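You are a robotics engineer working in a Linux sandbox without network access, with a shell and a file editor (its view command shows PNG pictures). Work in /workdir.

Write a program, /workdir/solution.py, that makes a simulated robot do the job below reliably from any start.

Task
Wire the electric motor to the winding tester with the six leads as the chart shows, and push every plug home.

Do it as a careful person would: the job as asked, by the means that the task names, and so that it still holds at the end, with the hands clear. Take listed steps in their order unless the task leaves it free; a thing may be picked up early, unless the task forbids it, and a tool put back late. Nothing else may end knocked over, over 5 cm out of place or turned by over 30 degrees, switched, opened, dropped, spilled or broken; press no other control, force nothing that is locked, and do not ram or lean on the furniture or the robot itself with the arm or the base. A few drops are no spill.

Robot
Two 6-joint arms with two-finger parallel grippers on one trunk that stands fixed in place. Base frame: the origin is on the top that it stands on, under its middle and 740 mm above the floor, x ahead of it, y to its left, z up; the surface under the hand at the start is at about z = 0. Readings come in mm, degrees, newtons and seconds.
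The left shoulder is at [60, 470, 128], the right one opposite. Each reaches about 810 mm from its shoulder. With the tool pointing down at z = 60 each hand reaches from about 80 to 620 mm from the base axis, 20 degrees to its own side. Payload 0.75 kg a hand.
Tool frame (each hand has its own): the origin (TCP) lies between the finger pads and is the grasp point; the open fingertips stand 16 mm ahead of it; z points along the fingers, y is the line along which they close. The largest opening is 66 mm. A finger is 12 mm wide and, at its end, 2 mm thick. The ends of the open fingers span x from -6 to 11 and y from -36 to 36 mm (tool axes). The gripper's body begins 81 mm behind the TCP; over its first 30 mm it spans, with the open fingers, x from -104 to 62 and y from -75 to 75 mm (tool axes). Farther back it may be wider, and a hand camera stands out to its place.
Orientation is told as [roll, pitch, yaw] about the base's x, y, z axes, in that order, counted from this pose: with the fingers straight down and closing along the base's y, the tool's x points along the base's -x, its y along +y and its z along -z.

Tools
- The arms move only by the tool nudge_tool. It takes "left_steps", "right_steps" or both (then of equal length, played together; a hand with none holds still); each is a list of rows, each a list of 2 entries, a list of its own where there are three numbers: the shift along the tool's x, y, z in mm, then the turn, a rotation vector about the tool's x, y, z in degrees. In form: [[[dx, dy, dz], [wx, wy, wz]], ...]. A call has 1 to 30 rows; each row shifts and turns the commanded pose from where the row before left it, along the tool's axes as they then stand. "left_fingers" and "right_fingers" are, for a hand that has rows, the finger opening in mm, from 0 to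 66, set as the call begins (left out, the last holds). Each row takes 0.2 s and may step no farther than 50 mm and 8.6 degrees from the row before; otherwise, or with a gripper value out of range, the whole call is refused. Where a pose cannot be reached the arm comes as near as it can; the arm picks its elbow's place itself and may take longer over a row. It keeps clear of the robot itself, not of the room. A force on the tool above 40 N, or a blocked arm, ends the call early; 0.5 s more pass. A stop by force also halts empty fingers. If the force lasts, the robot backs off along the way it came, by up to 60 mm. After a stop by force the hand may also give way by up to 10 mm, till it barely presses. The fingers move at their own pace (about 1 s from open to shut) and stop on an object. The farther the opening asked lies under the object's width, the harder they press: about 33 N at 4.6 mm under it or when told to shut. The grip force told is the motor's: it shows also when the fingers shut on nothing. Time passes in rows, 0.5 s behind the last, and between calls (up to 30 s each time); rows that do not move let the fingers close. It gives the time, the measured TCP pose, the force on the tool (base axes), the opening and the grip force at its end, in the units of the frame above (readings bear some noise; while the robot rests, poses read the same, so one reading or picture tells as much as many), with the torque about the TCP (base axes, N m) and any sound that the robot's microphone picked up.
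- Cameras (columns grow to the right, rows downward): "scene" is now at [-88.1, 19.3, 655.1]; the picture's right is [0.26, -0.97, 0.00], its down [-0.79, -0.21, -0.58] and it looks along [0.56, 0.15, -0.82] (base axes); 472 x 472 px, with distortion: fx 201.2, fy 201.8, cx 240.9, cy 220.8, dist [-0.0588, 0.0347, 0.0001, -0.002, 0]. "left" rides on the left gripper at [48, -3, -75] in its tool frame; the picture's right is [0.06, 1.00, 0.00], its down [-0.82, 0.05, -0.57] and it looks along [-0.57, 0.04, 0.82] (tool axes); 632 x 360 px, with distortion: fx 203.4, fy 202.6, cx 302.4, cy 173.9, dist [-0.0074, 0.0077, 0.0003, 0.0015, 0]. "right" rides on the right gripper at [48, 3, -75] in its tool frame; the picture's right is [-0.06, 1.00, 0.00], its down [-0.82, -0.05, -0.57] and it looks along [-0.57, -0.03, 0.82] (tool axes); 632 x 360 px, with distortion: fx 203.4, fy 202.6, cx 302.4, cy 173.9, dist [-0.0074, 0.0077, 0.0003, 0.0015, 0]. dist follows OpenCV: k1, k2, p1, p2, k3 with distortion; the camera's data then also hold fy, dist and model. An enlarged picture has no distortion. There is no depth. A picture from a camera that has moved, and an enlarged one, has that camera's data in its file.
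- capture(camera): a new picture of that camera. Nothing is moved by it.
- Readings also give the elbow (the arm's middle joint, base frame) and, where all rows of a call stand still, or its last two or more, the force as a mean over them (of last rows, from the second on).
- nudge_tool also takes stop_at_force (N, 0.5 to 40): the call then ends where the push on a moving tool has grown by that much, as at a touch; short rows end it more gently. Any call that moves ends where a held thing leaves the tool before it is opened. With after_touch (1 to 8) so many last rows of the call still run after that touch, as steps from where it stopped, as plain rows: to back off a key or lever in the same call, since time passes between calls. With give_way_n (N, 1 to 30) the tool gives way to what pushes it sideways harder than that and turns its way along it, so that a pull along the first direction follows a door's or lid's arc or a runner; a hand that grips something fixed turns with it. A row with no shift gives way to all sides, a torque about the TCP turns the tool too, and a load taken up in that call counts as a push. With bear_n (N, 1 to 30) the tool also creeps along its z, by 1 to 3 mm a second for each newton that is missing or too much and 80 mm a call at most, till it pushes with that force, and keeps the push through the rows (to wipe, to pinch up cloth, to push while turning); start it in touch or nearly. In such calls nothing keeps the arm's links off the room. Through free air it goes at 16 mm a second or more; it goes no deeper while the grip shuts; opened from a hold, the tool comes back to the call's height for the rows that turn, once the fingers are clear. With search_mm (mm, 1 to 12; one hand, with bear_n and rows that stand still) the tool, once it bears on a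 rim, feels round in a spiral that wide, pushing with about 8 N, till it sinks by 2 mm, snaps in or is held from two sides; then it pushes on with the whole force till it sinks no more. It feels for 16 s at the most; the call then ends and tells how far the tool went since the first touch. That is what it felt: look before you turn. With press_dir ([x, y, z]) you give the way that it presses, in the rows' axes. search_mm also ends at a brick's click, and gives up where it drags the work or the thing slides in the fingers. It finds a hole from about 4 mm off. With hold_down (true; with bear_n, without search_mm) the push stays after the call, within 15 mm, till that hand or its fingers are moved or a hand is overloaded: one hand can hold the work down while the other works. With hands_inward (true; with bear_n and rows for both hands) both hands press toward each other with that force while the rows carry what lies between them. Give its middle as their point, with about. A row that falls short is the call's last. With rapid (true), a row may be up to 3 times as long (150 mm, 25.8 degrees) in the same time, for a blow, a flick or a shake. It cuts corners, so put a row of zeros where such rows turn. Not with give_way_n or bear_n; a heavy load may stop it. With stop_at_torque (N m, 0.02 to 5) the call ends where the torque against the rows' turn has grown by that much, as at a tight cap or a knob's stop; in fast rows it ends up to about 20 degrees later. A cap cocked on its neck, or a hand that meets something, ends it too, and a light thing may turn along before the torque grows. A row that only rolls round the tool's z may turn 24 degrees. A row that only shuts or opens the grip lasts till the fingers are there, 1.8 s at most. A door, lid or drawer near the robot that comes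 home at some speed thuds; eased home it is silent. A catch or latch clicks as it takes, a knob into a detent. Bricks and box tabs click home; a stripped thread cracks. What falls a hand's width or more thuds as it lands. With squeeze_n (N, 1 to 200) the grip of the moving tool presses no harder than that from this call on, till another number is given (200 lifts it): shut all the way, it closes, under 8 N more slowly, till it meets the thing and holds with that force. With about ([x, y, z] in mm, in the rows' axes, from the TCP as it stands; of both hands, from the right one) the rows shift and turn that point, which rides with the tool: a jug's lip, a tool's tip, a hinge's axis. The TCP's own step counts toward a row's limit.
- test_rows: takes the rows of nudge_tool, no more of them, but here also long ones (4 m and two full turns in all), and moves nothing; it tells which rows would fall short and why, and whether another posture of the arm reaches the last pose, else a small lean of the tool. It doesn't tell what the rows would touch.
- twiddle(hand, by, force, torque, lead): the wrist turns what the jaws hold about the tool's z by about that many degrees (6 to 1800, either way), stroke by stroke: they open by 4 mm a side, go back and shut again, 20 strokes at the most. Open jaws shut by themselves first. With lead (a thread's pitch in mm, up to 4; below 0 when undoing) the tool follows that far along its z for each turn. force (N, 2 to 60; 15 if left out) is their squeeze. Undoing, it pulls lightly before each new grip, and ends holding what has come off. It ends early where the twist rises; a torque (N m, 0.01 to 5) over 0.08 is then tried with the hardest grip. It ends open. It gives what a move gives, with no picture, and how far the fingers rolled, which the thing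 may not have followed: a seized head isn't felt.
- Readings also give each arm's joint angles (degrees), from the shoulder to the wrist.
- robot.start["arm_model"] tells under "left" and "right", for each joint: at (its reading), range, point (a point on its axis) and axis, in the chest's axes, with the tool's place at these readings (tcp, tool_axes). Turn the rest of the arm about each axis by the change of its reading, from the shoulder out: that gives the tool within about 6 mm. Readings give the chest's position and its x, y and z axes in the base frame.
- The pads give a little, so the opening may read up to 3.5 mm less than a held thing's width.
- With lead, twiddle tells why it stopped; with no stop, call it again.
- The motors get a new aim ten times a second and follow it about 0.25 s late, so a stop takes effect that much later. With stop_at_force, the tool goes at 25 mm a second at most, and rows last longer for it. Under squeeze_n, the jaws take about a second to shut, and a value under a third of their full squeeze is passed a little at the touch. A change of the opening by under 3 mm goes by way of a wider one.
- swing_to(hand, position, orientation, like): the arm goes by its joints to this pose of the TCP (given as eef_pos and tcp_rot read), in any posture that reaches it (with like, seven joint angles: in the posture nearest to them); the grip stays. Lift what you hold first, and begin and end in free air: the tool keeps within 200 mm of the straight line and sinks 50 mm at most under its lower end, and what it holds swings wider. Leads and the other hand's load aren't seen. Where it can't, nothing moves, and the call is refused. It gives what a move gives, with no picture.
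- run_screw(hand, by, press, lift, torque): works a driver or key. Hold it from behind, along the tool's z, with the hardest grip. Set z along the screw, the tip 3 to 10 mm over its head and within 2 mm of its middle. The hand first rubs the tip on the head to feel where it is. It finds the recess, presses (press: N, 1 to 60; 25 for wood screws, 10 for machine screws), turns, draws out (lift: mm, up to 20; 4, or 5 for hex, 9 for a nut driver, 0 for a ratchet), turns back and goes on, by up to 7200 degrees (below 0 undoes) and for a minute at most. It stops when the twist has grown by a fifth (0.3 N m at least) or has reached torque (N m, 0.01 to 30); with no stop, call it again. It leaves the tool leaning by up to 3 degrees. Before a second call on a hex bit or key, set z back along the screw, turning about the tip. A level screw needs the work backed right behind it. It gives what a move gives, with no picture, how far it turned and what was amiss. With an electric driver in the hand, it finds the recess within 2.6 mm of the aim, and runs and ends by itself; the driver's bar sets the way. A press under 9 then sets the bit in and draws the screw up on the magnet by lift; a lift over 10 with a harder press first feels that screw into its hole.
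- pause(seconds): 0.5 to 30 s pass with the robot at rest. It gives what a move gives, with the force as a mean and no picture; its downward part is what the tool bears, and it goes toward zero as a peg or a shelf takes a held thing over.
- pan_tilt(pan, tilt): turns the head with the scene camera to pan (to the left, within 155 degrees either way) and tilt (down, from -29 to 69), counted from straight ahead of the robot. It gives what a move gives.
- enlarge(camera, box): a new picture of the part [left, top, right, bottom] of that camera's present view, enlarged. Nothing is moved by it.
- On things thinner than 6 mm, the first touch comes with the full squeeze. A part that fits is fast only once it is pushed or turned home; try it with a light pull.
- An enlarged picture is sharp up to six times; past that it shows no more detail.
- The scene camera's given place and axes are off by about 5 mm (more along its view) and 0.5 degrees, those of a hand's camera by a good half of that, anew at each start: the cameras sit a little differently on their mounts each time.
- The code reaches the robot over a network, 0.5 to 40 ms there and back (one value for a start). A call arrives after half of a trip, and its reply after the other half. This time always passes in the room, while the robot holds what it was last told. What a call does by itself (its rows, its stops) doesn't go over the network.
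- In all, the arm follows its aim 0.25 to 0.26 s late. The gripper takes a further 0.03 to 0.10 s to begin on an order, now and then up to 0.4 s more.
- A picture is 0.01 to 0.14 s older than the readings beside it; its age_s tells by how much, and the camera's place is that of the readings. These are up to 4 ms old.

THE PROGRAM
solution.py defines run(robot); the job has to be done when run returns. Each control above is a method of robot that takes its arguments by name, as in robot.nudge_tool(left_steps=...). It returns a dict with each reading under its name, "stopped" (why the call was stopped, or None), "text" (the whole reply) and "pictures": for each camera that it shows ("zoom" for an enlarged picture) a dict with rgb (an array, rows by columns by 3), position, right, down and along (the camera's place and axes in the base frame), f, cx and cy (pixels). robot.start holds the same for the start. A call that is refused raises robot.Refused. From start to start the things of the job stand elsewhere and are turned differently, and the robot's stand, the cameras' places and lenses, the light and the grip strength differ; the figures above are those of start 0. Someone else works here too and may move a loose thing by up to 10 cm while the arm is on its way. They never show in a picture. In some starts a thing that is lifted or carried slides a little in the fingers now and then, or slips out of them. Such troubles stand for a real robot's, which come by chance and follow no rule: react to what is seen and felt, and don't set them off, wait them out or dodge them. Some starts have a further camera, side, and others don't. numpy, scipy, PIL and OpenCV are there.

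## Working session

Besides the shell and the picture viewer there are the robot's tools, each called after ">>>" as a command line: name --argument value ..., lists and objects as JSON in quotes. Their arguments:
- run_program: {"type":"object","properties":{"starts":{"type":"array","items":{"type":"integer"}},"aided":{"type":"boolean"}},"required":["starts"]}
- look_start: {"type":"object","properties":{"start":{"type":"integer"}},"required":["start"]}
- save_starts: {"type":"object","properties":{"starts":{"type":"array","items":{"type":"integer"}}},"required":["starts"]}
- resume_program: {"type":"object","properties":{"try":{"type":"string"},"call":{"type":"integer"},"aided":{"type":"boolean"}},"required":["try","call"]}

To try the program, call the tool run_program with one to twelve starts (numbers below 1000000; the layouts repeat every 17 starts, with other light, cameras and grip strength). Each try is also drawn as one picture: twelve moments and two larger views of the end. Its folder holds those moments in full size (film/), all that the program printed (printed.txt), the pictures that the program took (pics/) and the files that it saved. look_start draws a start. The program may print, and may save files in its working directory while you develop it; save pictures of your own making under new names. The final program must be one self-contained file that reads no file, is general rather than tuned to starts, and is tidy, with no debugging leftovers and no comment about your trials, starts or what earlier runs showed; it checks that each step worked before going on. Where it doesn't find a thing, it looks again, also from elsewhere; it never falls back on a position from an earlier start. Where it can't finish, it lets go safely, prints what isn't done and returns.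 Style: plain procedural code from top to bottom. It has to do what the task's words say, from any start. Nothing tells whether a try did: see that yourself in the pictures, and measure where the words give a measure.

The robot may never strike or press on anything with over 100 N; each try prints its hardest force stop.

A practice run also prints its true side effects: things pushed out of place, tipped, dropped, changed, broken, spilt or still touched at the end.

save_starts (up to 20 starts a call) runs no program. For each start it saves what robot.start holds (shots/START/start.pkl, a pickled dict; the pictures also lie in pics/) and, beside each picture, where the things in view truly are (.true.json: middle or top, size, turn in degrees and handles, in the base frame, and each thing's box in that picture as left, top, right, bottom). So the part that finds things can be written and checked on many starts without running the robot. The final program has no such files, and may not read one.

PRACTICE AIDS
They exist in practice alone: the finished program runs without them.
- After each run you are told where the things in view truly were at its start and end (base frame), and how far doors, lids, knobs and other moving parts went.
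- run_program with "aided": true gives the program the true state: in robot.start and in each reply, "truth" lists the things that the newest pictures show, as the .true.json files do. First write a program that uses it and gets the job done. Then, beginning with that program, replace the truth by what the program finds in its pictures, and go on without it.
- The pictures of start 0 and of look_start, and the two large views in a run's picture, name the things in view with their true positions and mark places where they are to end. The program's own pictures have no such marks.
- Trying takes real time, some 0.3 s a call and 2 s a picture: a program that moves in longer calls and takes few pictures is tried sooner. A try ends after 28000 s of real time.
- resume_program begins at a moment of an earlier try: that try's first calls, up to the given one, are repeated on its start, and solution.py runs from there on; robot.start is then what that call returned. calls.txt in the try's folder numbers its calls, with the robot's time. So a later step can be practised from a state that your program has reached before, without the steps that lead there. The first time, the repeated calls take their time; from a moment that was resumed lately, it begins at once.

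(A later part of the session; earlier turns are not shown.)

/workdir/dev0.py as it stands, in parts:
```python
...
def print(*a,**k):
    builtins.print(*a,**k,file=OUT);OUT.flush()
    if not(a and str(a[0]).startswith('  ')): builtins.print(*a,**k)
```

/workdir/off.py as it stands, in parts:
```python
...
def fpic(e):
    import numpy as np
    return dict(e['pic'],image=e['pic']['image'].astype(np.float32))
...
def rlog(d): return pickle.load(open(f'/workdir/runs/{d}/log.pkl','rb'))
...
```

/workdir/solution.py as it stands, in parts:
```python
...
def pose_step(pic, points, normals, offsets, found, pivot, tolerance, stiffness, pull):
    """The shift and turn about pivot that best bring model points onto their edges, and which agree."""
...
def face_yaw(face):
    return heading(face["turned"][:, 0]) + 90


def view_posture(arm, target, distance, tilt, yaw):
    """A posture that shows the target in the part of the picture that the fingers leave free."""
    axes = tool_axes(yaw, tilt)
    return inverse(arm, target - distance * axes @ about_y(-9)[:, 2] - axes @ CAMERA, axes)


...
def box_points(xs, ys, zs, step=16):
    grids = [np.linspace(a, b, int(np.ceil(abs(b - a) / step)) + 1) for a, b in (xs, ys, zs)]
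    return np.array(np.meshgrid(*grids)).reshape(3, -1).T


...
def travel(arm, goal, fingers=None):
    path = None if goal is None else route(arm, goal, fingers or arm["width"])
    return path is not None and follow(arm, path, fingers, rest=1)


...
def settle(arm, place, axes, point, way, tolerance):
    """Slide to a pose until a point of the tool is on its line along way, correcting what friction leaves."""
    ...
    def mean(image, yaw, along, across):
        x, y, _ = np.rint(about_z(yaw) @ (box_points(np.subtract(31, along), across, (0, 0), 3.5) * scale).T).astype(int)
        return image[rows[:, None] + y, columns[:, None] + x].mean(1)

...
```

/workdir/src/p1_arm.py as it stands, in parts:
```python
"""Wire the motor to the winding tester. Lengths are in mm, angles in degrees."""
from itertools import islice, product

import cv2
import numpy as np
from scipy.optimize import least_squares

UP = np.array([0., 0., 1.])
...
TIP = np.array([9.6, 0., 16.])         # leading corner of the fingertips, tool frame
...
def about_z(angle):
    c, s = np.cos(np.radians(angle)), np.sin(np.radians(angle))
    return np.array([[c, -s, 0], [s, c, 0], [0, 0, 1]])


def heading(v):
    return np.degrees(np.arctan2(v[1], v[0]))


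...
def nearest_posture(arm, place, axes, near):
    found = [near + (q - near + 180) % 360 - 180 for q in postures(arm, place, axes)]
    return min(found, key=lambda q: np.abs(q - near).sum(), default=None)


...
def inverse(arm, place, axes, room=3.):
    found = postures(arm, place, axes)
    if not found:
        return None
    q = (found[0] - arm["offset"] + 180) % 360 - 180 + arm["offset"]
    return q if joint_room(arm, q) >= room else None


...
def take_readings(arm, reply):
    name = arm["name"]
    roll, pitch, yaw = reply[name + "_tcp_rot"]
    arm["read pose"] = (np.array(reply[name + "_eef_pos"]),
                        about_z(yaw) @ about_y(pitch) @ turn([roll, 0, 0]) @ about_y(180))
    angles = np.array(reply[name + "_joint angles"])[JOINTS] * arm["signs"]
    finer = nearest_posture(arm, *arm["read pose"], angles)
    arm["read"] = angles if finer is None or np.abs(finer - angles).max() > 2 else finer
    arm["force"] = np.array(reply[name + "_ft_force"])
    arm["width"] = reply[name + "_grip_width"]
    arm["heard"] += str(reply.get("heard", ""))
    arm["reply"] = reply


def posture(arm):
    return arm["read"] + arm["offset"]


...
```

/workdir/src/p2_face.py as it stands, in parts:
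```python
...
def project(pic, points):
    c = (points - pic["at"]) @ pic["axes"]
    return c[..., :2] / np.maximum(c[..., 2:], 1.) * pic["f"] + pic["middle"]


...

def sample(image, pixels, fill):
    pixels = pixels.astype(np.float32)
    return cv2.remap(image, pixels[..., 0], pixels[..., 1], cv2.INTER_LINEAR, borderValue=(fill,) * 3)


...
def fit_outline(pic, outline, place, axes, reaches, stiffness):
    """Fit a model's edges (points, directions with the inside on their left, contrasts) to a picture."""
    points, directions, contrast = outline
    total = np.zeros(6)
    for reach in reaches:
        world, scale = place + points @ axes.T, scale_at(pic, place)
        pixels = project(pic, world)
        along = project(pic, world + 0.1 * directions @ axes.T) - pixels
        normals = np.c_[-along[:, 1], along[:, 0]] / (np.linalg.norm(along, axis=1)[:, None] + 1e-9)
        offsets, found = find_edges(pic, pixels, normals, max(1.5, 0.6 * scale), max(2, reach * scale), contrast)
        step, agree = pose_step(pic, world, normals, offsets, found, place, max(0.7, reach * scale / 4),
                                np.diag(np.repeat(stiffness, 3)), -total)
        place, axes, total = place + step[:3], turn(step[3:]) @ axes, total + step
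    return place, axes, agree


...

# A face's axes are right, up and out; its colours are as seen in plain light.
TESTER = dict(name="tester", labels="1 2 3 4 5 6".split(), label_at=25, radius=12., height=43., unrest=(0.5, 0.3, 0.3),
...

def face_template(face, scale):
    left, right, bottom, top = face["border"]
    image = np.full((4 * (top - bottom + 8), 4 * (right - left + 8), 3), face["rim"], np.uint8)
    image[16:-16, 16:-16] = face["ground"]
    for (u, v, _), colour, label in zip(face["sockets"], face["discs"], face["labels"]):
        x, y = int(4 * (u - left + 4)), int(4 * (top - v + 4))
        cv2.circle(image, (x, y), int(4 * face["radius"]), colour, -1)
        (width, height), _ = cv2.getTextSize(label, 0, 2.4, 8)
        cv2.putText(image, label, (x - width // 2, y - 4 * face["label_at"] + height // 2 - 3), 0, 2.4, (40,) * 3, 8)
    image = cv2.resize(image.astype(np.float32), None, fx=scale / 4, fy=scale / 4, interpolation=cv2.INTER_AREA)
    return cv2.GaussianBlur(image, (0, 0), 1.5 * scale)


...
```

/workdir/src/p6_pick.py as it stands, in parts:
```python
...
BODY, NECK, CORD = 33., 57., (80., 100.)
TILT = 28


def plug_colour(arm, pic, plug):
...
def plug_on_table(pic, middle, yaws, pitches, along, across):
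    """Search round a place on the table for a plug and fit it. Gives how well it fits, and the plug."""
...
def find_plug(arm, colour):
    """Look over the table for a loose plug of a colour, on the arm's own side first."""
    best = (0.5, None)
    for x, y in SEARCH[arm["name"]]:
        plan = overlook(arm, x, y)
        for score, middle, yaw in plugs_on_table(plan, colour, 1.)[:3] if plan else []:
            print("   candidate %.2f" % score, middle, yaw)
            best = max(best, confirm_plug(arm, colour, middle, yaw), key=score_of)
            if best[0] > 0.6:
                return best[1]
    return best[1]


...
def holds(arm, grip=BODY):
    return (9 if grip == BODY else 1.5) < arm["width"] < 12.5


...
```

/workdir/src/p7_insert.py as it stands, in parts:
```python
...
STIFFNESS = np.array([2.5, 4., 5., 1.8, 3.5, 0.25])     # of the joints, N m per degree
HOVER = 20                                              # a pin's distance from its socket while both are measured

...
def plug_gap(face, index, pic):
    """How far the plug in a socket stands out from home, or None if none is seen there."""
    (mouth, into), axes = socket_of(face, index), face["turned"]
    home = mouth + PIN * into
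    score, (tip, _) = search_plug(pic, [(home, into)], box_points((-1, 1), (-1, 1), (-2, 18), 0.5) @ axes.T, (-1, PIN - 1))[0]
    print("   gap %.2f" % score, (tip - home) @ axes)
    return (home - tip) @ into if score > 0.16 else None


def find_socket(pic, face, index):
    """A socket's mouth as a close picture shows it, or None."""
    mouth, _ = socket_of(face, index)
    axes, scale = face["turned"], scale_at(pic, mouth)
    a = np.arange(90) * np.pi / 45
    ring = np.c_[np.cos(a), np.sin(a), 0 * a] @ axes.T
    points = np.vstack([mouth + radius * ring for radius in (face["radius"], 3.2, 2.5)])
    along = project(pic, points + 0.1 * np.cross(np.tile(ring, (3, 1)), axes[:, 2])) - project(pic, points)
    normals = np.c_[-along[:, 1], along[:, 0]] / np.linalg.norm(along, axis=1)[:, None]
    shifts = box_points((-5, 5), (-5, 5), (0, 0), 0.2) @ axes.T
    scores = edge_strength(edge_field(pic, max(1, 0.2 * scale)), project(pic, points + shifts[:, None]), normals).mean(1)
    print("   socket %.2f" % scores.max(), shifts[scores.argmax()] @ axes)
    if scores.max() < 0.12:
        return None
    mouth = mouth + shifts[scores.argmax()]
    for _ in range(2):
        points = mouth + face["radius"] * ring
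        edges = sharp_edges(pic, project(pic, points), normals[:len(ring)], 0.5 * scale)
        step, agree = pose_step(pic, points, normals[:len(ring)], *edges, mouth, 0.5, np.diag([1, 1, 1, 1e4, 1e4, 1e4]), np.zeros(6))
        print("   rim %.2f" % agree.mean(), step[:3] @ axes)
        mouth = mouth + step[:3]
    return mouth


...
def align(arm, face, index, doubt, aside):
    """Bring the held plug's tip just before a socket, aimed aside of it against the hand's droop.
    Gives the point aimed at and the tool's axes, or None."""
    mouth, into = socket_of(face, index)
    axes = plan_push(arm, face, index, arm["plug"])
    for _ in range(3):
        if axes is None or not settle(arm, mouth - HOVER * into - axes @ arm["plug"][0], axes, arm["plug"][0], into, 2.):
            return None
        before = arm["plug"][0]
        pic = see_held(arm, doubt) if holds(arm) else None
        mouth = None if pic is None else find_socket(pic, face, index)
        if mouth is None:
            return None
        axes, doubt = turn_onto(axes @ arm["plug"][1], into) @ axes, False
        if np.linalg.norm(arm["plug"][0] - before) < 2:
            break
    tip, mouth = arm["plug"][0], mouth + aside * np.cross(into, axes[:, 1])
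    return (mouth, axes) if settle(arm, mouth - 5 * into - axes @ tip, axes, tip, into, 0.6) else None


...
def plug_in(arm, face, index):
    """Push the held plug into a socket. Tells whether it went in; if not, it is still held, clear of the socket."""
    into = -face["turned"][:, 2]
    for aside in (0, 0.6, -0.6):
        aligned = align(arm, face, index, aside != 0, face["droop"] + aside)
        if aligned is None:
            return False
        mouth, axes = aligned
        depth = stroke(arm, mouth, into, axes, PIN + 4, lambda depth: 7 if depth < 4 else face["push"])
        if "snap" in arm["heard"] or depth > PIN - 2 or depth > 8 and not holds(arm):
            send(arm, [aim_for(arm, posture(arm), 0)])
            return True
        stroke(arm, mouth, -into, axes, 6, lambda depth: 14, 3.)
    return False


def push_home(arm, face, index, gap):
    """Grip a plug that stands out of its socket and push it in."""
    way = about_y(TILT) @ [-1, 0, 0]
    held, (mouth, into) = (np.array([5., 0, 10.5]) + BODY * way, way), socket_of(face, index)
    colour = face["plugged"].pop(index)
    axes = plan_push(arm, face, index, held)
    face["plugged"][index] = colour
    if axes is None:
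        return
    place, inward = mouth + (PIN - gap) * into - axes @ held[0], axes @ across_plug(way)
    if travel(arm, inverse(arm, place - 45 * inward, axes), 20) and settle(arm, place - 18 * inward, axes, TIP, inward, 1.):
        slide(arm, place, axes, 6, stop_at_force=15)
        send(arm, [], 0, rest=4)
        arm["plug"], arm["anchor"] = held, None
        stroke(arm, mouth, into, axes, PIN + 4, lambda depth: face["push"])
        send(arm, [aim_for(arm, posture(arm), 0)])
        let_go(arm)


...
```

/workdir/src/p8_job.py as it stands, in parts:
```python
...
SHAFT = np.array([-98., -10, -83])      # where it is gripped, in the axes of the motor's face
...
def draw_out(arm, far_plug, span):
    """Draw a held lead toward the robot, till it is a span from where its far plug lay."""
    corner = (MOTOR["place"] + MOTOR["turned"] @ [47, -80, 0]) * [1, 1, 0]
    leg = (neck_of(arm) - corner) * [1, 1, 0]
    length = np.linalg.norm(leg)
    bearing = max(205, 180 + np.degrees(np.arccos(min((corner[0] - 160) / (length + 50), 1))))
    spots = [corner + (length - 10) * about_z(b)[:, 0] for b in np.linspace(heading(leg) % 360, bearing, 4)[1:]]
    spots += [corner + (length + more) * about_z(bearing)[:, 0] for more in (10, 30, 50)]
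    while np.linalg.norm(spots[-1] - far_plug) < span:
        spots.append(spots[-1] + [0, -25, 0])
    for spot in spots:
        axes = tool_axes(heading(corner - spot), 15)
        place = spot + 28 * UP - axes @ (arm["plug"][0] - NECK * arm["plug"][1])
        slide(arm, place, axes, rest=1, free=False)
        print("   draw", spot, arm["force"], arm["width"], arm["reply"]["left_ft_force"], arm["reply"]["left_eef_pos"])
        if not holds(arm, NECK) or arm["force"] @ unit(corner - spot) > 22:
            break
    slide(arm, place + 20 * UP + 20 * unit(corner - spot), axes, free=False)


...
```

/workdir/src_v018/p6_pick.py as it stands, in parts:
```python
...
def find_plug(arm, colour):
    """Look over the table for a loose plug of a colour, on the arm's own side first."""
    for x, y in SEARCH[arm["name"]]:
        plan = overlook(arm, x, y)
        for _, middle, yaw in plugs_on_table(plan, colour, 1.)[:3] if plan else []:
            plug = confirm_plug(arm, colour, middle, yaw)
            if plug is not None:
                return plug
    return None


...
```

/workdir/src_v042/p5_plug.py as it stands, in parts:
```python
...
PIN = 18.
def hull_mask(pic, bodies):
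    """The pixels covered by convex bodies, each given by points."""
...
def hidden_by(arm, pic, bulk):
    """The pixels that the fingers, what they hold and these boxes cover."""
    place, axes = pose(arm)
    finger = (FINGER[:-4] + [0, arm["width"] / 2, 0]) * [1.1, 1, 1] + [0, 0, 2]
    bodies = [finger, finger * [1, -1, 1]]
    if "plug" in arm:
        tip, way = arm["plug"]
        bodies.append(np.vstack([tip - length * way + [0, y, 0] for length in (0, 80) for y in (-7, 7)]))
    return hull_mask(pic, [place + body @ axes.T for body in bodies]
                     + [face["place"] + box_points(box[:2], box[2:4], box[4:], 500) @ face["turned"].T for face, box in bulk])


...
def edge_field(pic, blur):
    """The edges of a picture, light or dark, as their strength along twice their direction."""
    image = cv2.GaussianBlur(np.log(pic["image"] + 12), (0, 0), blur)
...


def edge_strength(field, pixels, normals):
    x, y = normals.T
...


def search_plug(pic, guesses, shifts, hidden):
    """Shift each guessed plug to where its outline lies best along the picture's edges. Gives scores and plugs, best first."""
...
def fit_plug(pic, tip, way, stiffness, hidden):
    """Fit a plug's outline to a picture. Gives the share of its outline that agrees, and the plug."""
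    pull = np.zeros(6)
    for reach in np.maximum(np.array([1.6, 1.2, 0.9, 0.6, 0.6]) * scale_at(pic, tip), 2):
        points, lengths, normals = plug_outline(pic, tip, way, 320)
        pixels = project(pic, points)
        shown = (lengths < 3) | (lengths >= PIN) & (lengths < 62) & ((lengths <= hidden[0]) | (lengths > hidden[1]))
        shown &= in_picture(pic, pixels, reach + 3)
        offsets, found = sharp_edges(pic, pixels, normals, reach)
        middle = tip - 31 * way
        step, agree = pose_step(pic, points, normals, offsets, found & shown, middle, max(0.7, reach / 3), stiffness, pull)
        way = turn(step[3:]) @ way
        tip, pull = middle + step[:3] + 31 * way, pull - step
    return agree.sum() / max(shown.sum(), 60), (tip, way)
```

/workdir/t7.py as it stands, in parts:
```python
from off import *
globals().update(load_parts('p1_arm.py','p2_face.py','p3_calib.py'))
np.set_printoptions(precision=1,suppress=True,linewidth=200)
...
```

```bash
cd /workdir && python - <<'E'
def sub(f,a,b,n=1):
    p='src/'+f;s=open(p).read();assert s.count(a)==n,(f,a,s.count(a));open(p,'w').write(s.replace(a,b))
sub('p6_pick.py','for score, middle, yaw in plugs_on_table','for _, middle, yaw in plugs_on_table')
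sub('p6_pick.py','"   candidate %.2f" % score','"   candidate %.2f" % _')
sub('p7_insert.py','''        step, agree = pose_step(pic, points, normals[:len(ring)], *edges, mouth, 0.5, np.diag([1, 1, 1, 1e4, 1e4, 1e4]), np.zeros(6))
        print("   rim %.2f" % agree.mean(), step[:3] @ axes)
''','''        step, _ = pose_step(pic, points, normals[:len(ring)], *edges, mouth, 0.5, SHIFT_ONLY, np.zeros(6))
''')
sub('p7_insert.py','''HOVER = 20 ''','''SHIFT_ONLY = np.diag([1, 1, 1, 1e4, 1e4, 1e4])          # keeps a fitted outline from turning
HOVER = 20 ''')
sub('p7_insert.py','lambda depth: face["push"])','lambda _: face["push"])')
sub('p7_insert.py','lambda depth: 14','lambda _: 14')
sub('p1_arm.py','''    arm["reply"] = reply
''','')
sub('p8_job.py',', arm["reply"]["left_ft_force"], arm["reply"]["left_eef_pos"])',')')
E
python fin.py >/dev/null; awk 'length>120{print FILENAME":"FNR": "$0}' solution.py
```

```text
solution.py:316: MOTOR = dict(name="motor", labels="W2 U2 V2 U1 V1 W1".split(), label_at=-19, radius=8.5, height=146., unrest=(0.7, 0.7, 2),
solution.py:671: PROFILE = np.array([(0, 1.1), (3, 2), (17.99, 2), (18, 4.9), (19, 6), *[(22 + 2 * i, 4 if i % 2 else 6) for i in range(12)],
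solution.py:694:                      + [face["place"] + box_points(box[:2], box[2:4], box[4:], 500) @ face["turned"].T for face, box in bulk])
solution.py:727:         x, y, _ = np.rint(about_z(yaw) @ (box_points(np.subtract(31, along), across, (0, 0), 3.5) * scale).T).astype(int)
solution.py:765:     points = pic["at"] + depths * np.c_[(border / zoom + first - pic["middle"]) / pic["f"], np.ones(count)] @ pic["axes"].T
solution.py:766:     return points, lengths[nearest // len(ring)], np.c_[-along[:, 1], along[:, 0]] / np.linalg.norm(along, axis=1)[:, None]
solution.py:783:     """Shift each guessed plug to where its outline lies best along the picture's edges. Gives scores and plugs, best first."""
solution.py:796:     lines = cv2.GaussianBlur(sample(pic["image"], pixels[:, None] + normals[:, None] * t[:, None], 0), (9, 5), 1.6, sigmaY=1.2)
solution.py:818:         step, agree = pose_step(pic, points, normals, offsets, found & shown, middle, max(0.7, reach / 3), stiffness, pull)
solution.py:900:     for grasp in sorted(grasps, key=lambda g: abs(g[0] - TILT) * (2 if grip == BODY else 0.3) + abs(g[1]) + 1.3 * abs(g[2])):
solution.py:934:         share, plug = max([(share + 0.06, plug)] + [fit_plug(pic, *guess, stiffness, (19, 44)) for _, guess in trials[:4]], key=score_of)
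solution.py:968:     share, plug = plug_on_table(pic, middle, heading(plug[1]) + np.array([0, -4, 4, -8, 8]), (0, -6, 6, -12, 12, -18, 18), 10, 8)
solution.py:1032:         if travel(arm, view_posture(arm, face["place"], distance, tilt, face_yaw(face) + yaw), None if "plug" in arm else 66):
solution.py:1045:     score, (tip, _) = search_plug(pic, [(home, into)], box_points((-1, 1), (-1, 1), (-2, 18), 0.5) @ axes.T, (-1, PIN - 1))[0]
solution.py:1059:     scores = edge_strength(edge_field(pic, max(1, 0.2 * scale)), project(pic, points + shifts[:, None]), normals).mean(1)
solution.py:1119:         if axes is None or not settle(arm, mouth - HOVER * into - axes @ arm["plug"][0], axes, arm["plug"][0], into, 2.):
solution.py:1138:     return axes is not None and travel(arm, inverse(arm, mouth - HOVER * into - axes @ arm["plug"][0], axes)) and holds(arm)
solution.py:1167:     if travel(arm, inverse(arm, place - 45 * inward, axes), 20) and settle(arm, place - 18 * inward, axes, TIP, inward, 1.):
solution.py:1270:         rested = nearest_posture(left, place + (63 - place[2]) * (UP + 0.5 * MOTOR["turned"][:, 0]), axes, posture(left))
solution.py:1292: CHART = dict(brown=("U1", "1"), red=("U2", "2"), black=("V1", "3"), yellow=("V2", "4"), grey=("W1", "5"), blue=("W2", "6"))
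```

```bash
cd /workdir && python - <<'E'
def sub(f,a,b,n=1):
    p='src/'+f;s=open(p).read();assert s.count(a)==n,(f,a,s.count(a));open(p,'w').write(s.replace(a,b))
s=open('src/p2_face.py').read()
i=s.index("# A face's axes are");j=s.index('def face_template')
s=s[:i]+'''# A face's axes are right, up and out; its colours are as seen in plain light. Its views are given as distance, tilt
# and yaw, its rolls are the sides from which a hand may hold a plug, push is the most force for one.
TESTER = dict(name="tester", labels="1 2 3 4 5 6".split(), label_at=25, radius=12., border=(-114, 114, -35, 59),
              sockets=np.array([[37. * (i - 2.5), 0, 0] for i in range(6)]),
              axes=np.array([[0., 0, -1], [-1, 0, 0], [0, 1, 0]]), height=43., unrest=(0.5, 0.3, 0.3),
              ground=(125, 125, 113), rim=(45, 70, 90),
              discs=[(78, 48, 35), (128, 28, 25), (32, 32, 32), (138, 112, 18), (97, 100, 103), (28, 55, 108)],
              far=(450, 35, 40), views=[(270, 38, 15), (300, 45, -15), (330, 30, 40)],
              rolls=(-15, -22, -8, -30, 0, -38, 10, -45), push=16, droop=0.5, plugged={}, home=set())
MOTOR = dict(name="motor", labels="W2 U2 V2 U1 V1 W1".split(), label_at=-19, radius=8.5, border=(-58, 58, -56, 40),
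             sockets=np.array([[u, v, 0.] for v in (23, -23) for u in (-38, 0, 38)]),
             axes=np.array([[0., 1, 0], [-1, 0, 0], [0, 0, 1]]), height=146., unrest=(0.7, 0.7, 2),
             ground=(205, 203, 180), rim=(75, 110, 135), discs=[(48, 52, 52)] * 6,
             far=(400, 25, -45), views=[(220, 25, -60), (230, 30, -10), (260, 10, -85)],
             rolls=(110, 120, 100, 130, 90, 140, 200, 190, 210, 160, 170), push=28, droop=0.2, plugged={}, home=set())


'''+s[j:]
open('src/p2_face.py','w').write(s)
sub('p1_arm.py','"""Wire the motor to the winding tester. Lengths are in mm, angles in degrees."""','''"""Wire the motor to the winding tester. Lengths are in mm, angles in degrees.

Both arms are first calibrated on the socket faces of the two devices. The right arm then plugs each lead into the
tester and the left arm plugs its other end into the motor. Every plug is measured in the fingers before it is pushed
in, and is looked at afterwards.
"""''')
sub('p5_plug.py','''(19, 6), *[(22 + 2 * i, 4 if i % 2 else 6) for i in range(12)],
                    (48, 6)''','''(19, 6),
                    *[(22 + 2 * i, 4 if i % 2 else 6) for i in range(12)], (48, 6)''')
sub('p5_plug.py','''    return hull_mask(pic, [place + body @ axes.T for body in bodies]
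                     + [face["place"] + box_points(box[:2], box[2:4], box[4:], 500) @ face["turned"].T for face, box in bulk])''',
'''    boxes = [face["place"] + box_points(box[:2], box[2:4], box[4:], 500) @ face["turned"].T for face, box in bulk]
    return hull_mask(pic, [place + body @ axes.T for body in bodies] + boxes)''')
sub('p5_plug.py','''        x, y, _ = np.rint(about_z(yaw) @ (box_points(np.subtract(31, along), across, (0, 0), 3.5) * scale).T).astype(int)''',
'''        patch = box_points(np.subtract(31, along), across, (0, 0), 3.5) * scale
        x, y, _ = np.rint(about_z(yaw) @ patch.T).astype(int)''')
sub('p5_plug.py','''    points = pic["at"] + depths * np.c_[(border / zoom + first - pic["middle"]) / pic["f"], np.ones(count)] @ pic["axes"].T
    return points, lengths[nearest // len(ring)], np.c_[-along[:, 1], along[:, 0]] / np.linalg.norm(along, axis=1)[:, None]''',
'''    rays = np.c_[(border / zoom + first - pic["middle"]) / pic["f"], np.ones(count)]
    return pic["at"] + depths * rays @ pic["axes"].T, lengths[nearest // len(ring)], normals_to(along)''')
sub('p2_face.py','''def sample(image''','''def normals_to(directions):
    return np.c_[-directions[:, 1], directions[:, 0]] / (np.linalg.norm(directions, axis=1)[:, None] + 1e-9)


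def sample(image''')
sub('p2_face.py','''        along = project(pic, world + 0.1 * directions @ axes.T) - pixels
        normals = np.c_[-along[:, 1], along[:, 0]] / (np.linalg.norm(along, axis=1)[:, None] + 1e-9)
''','''        normals = normals_to(project(pic, world + 0.1 * directions @ axes.T) - pixels)
''')
sub('p7_insert.py','''    along = project(pic, points + 0.1 * np.cross(np.tile(ring, (3, 1)), axes[:, 2])) - project(pic, points)
    normals = np.c_[-along[:, 1], along[:, 0]] / np.linalg.norm(along, axis=1)[:, None]
    shifts = box_points((-5, 5), (-5, 5), (0, 0), 0.2) @ axes.T
    scores = edge_strength(edge_field(pic, max(1, 0.2 * scale)), project(pic, points + shifts[:, None]), normals).mean(1)
''','''    along = np.cross(np.tile(ring, (3, 1)), axes[:, 2])
    normals = normals_to(project(pic, points + 0.1 * along) - project(pic, points))
    field, shifts = edge_field(pic, max(1, 0.2 * scale)), box_points((-5, 5), (-5, 5), (0, 0), 0.2) @ axes.T
    scores = edge_strength(field, project(pic, points + shifts[:, None]), normals).mean(1)
''')
sub('p5_plug.py','''    """Shift each guessed plug to where its outline lies best along the picture's edges. Gives scores and plugs, best first."""''',
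'''    """Shift each guessed plug to where its outline lies best along the picture's edges, leaving out the hidden
    stretch of its length. Gives scores and plugs, best first."""''')
sub('p5_plug.py','''    lines = cv2.GaussianBlur(sample(pic["image"], pixels[:, None] + normals[:, None] * t[:, None], 0), (9, 5), 1.6, sigmaY=1.2)
''','''    lines = sample(pic["image"], pixels[:, None] + normals[:, None] * t[:, None], 0)
    lines = cv2.GaussianBlur(lines, (9, 5), 1.6, sigmaY=1.2)
''')
sub('p5_plug.py','''        middle = tip - 31 * way
        step, agree = pose_step(pic, points, normals, offsets, found & shown, middle, max(0.7, reach / 3), stiffness, pull)''',
'''        middle, tolerance = tip - 31 * way, max(0.7, reach / 3)
        step, agree = pose_step(pic, points, normals, offsets, found & shown, middle, tolerance, stiffness, pull)''')
sub('p6_pick.py','''    for grasp in sorted(grasps, key=lambda g: abs(g[0] - TILT) * (2 if grip == BODY else 0.3) + abs(g[1]) + 1.3 * abs(g[2])):''',
'''    weights = (2 if grip == BODY else 0.3, 1, 1.3)
    for grasp in sorted(grasps, key=lambda grasp: np.abs(np.subtract(grasp, (TILT, 0, 0))) @ weights):''')
sub('p6_pick.py','''        share, plug = max([(share + 0.06, plug)] + [fit_plug(pic, *guess, stiffness, (19, 44)) for _, guess in trials[:4]], key=score_of)''',
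'''        fits = [fit_plug(pic, *guess, stiffness, GRIPPED) for _, guess in trials[:4]]
        share, plug = max([(share + 0.06, plug)] + fits, key=score_of)''')
sub('p6_pick.py','(19, 44)','GRIPPED',2)
sub('p6_pick.py','''TILT = 28
''','''TILT = 28
GRIPPED = (19, 44)      # the stretch of a held plug that the fingers hide
''')
sub('p6_pick.py','''    share, plug = plug_on_table(pic, middle, heading(plug[1]) + np.array([0, -4, 4, -8, 8]), (0, -6, 6, -12, 12, -18, 18), 10, 8)''',
'''    yaws = heading(plug[1]) + np.array([0, -4, 4, -8, 8])
    share, plug = plug_on_table(pic, middle, yaws, (0, -6, 6, -12, 12, -18, 18), 10, 8)''')
sub('p7_insert.py','''        if travel(arm, view_posture(arm, face["place"], distance, tilt, face_yaw(face) + yaw), None if "plug" in arm else 66):''',
'''        view = view_posture(arm, face["place"], distance, tilt, face_yaw(face) + yaw)
        if travel(arm, view, None if "plug" in arm else 66):''')
sub('p7_insert.py','''    home = mouth + PIN * into
    score, (tip, _) = search_plug(pic, [(home, into)], box_points((-1, 1), (-1, 1), (-2, 18), 0.5) @ axes.T, (-1, PIN - 1))[0]''',
'''    home, shifts = mouth + PIN * into, box_points((-1, 1), (-1, 1), (-2, 18), 0.5) @ axes.T
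    score, (tip, _) = search_plug(pic, [(home, into)], shifts, (-1, PIN - 1))[0]''')
sub('p7_insert.py','''        if axes is None or not settle(arm, mouth - HOVER * into - axes @ arm["plug"][0], axes, arm["plug"][0], into, 2.):
            return None
        before = arm["plug"][0]
''','''        before = arm["plug"][0]
        if axes is None or not settle(arm, mouth - HOVER * into - axes @ before, axes, before, into, 2.):
            return None
''')
sub('p7_insert.py','''    return axes is not None and travel(arm, inverse(arm, mouth - HOVER * into - axes @ arm["plug"][0], axes)) and holds(arm)''',
'''    if axes is None:
        return False
    return travel(arm, inverse(arm, mouth - HOVER * into - axes @ arm["plug"][0], axes)) and holds(arm)''')
sub('p7_insert.py','''    if travel(arm, inverse(arm, place - 45 * inward, axes), 20) and settle(arm, place - 18 * inward, axes, TIP, inward, 1.):''',
'''    if (travel(arm, inverse(arm, place - 45 * inward, axes), 20)
            and settle(arm, place - 18 * inward, axes, TIP, inward, 1.)):''')
sub('p8_job.py','''        rested = nearest_posture(left, place + (63 - place[2]) * (UP + 0.5 * MOTOR["turned"][:, 0]), axes, posture(left))
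''','''        down = (MOTOR["height"] + SHAFT[2] - place[2]) * (UP + 0.5 * MOTOR["turned"][:, 0])
        rested = nearest_posture(left, place + down, axes, posture(left))
''')
sub('p8_job.py','''black=("V1", "3"), yellow''','''black=("V1", "3"),
             yellow''')
E
python fin.py;  awk 'length>120{print FILENAME":"FNR": "$0}' solution.py; python mk.py full.py; cp -r src src_v046
```

```text
1397 lines; longer than 125: []
['print("The motor or the tester was not found.")', 'print("Stopped, as the robot refused a call:", refusal)', 'print("Not plugged home: " + ", ".join(undone()) if undone() else "All six leads are plugged home at both ends.")']
```

```bash
cd /workdir && cat > reg.py <<'E'
from off import *
import numpy as np
np.set_printoptions(precision=2,suppress=True,linewidth=200)
def load(text):
    g={};exec(compile(text,'p','exec'),g);g['print']=lambda *a:None;return g
old=load(''.join(open(f).read() for f in sorted(glob.glob('src_v042/p*.py'))))
new=load(''.join(open(f).read() for f in sorted(glob.glob('src/p*.py'))))
run='043_start47';P=[e for e in rlog(run) if e['tag']=='pic']
import copy
def state(g,e):
    for f,(p,A),pl in zip((g['MOTOR'],g['TESTER']),e['faces'],e['plugged']): f['place'],f['turned'],f['plugged']=p,A,dict(pl)
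    return copy.deepcopy(e['arm'])
n=0
for k,e in enumerate(P[20:],20):
    if k%3: continue
    out=[]
    for g in (old,new):
        a=state(g,e);pic=fpic(e);g['picture']=lambda *x:pic;face=g['MOTOR' if e['hand']=='left' else 'TESTER']
        if e['name']=='see_held':
            g['see_held'](a,True);r=np.r_[a['plug']]
            p,A=g['pose'](a);i=min(range(6),key=lambda i:np.linalg.norm(g['socket_of'](face,i)[0]-p-A@a['plug'][0]))
            if np.linalg.norm(g['socket_of'](face,i)[0]-p-A@a['plug'][0])<30: r=np.r_[r,g['find_socket'](pic,face,i)]
        elif e['name']=='look_at_face':
            g['track_face'](a,face,pic);r=np.r_[face['place'],[g['plug_gap'](face,i,pic) for i in face['plugged']]]
        elif e['name']=='overlook':
            pl=g['table_map'](a,pic,e['args'][0],(640,480),1.);r=np.concatenate([[0]]+[np.r_[f[0],f[1][:2],f[2]] for c in g['COLOURS'] for f in g['plugs_on_table'](pl,c,1.)[:1]])
        elif e['name']=='confirm_plug':
            s,p=g['confirm_plug'](a,'red',e['args'][0],90*a['side']);r=np.r_[p[0],p[1],g['plan_grasp'](a,p,33.) or 0]
        else: r=np.zeros(1)
        out.append(r)
    print(k,e['name'],np.abs(out[0]-out[1]).max() if len(out[0])==len(out[1]) else out,end='; ')
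E
python reg.py
```

```text
21 see_held 7.402434221148724e-11; 24 look_at_face 0.0; 27 take 0.0; 30 see_held 1.548187356092967e-09; 33 confirm_plug 7.247535904753022e-11; 36 look_at_face 0.0; 39 overlook 0.0; 42 see_held 7.485922992600536e-11; 45 look_at_face 0.0; 48 take 0.0; 51 see_held 7.467804152838653e-11; 54 confirm_plug 1.446274211502896e-10; 57 look_at_face 0.0; 60 overlook 4.694683530814814e-10; 63 take 0.0; 66 take 0.0; 69 look_at_face 0.0; 72 take 0.0; 75 look_at_face 0.0; 78 take 0.0; 81 look_at_face 0.0; 84 take 0.0; 87 look_at_face 0.0; 90 take 0.0; 93 see_held 9.754899110703263e-10; 96 confirm_plug 1.4716761143063195e-10; 99 see_held 3.864215614157729e-10; 102 look_at_face 0.0; 
```

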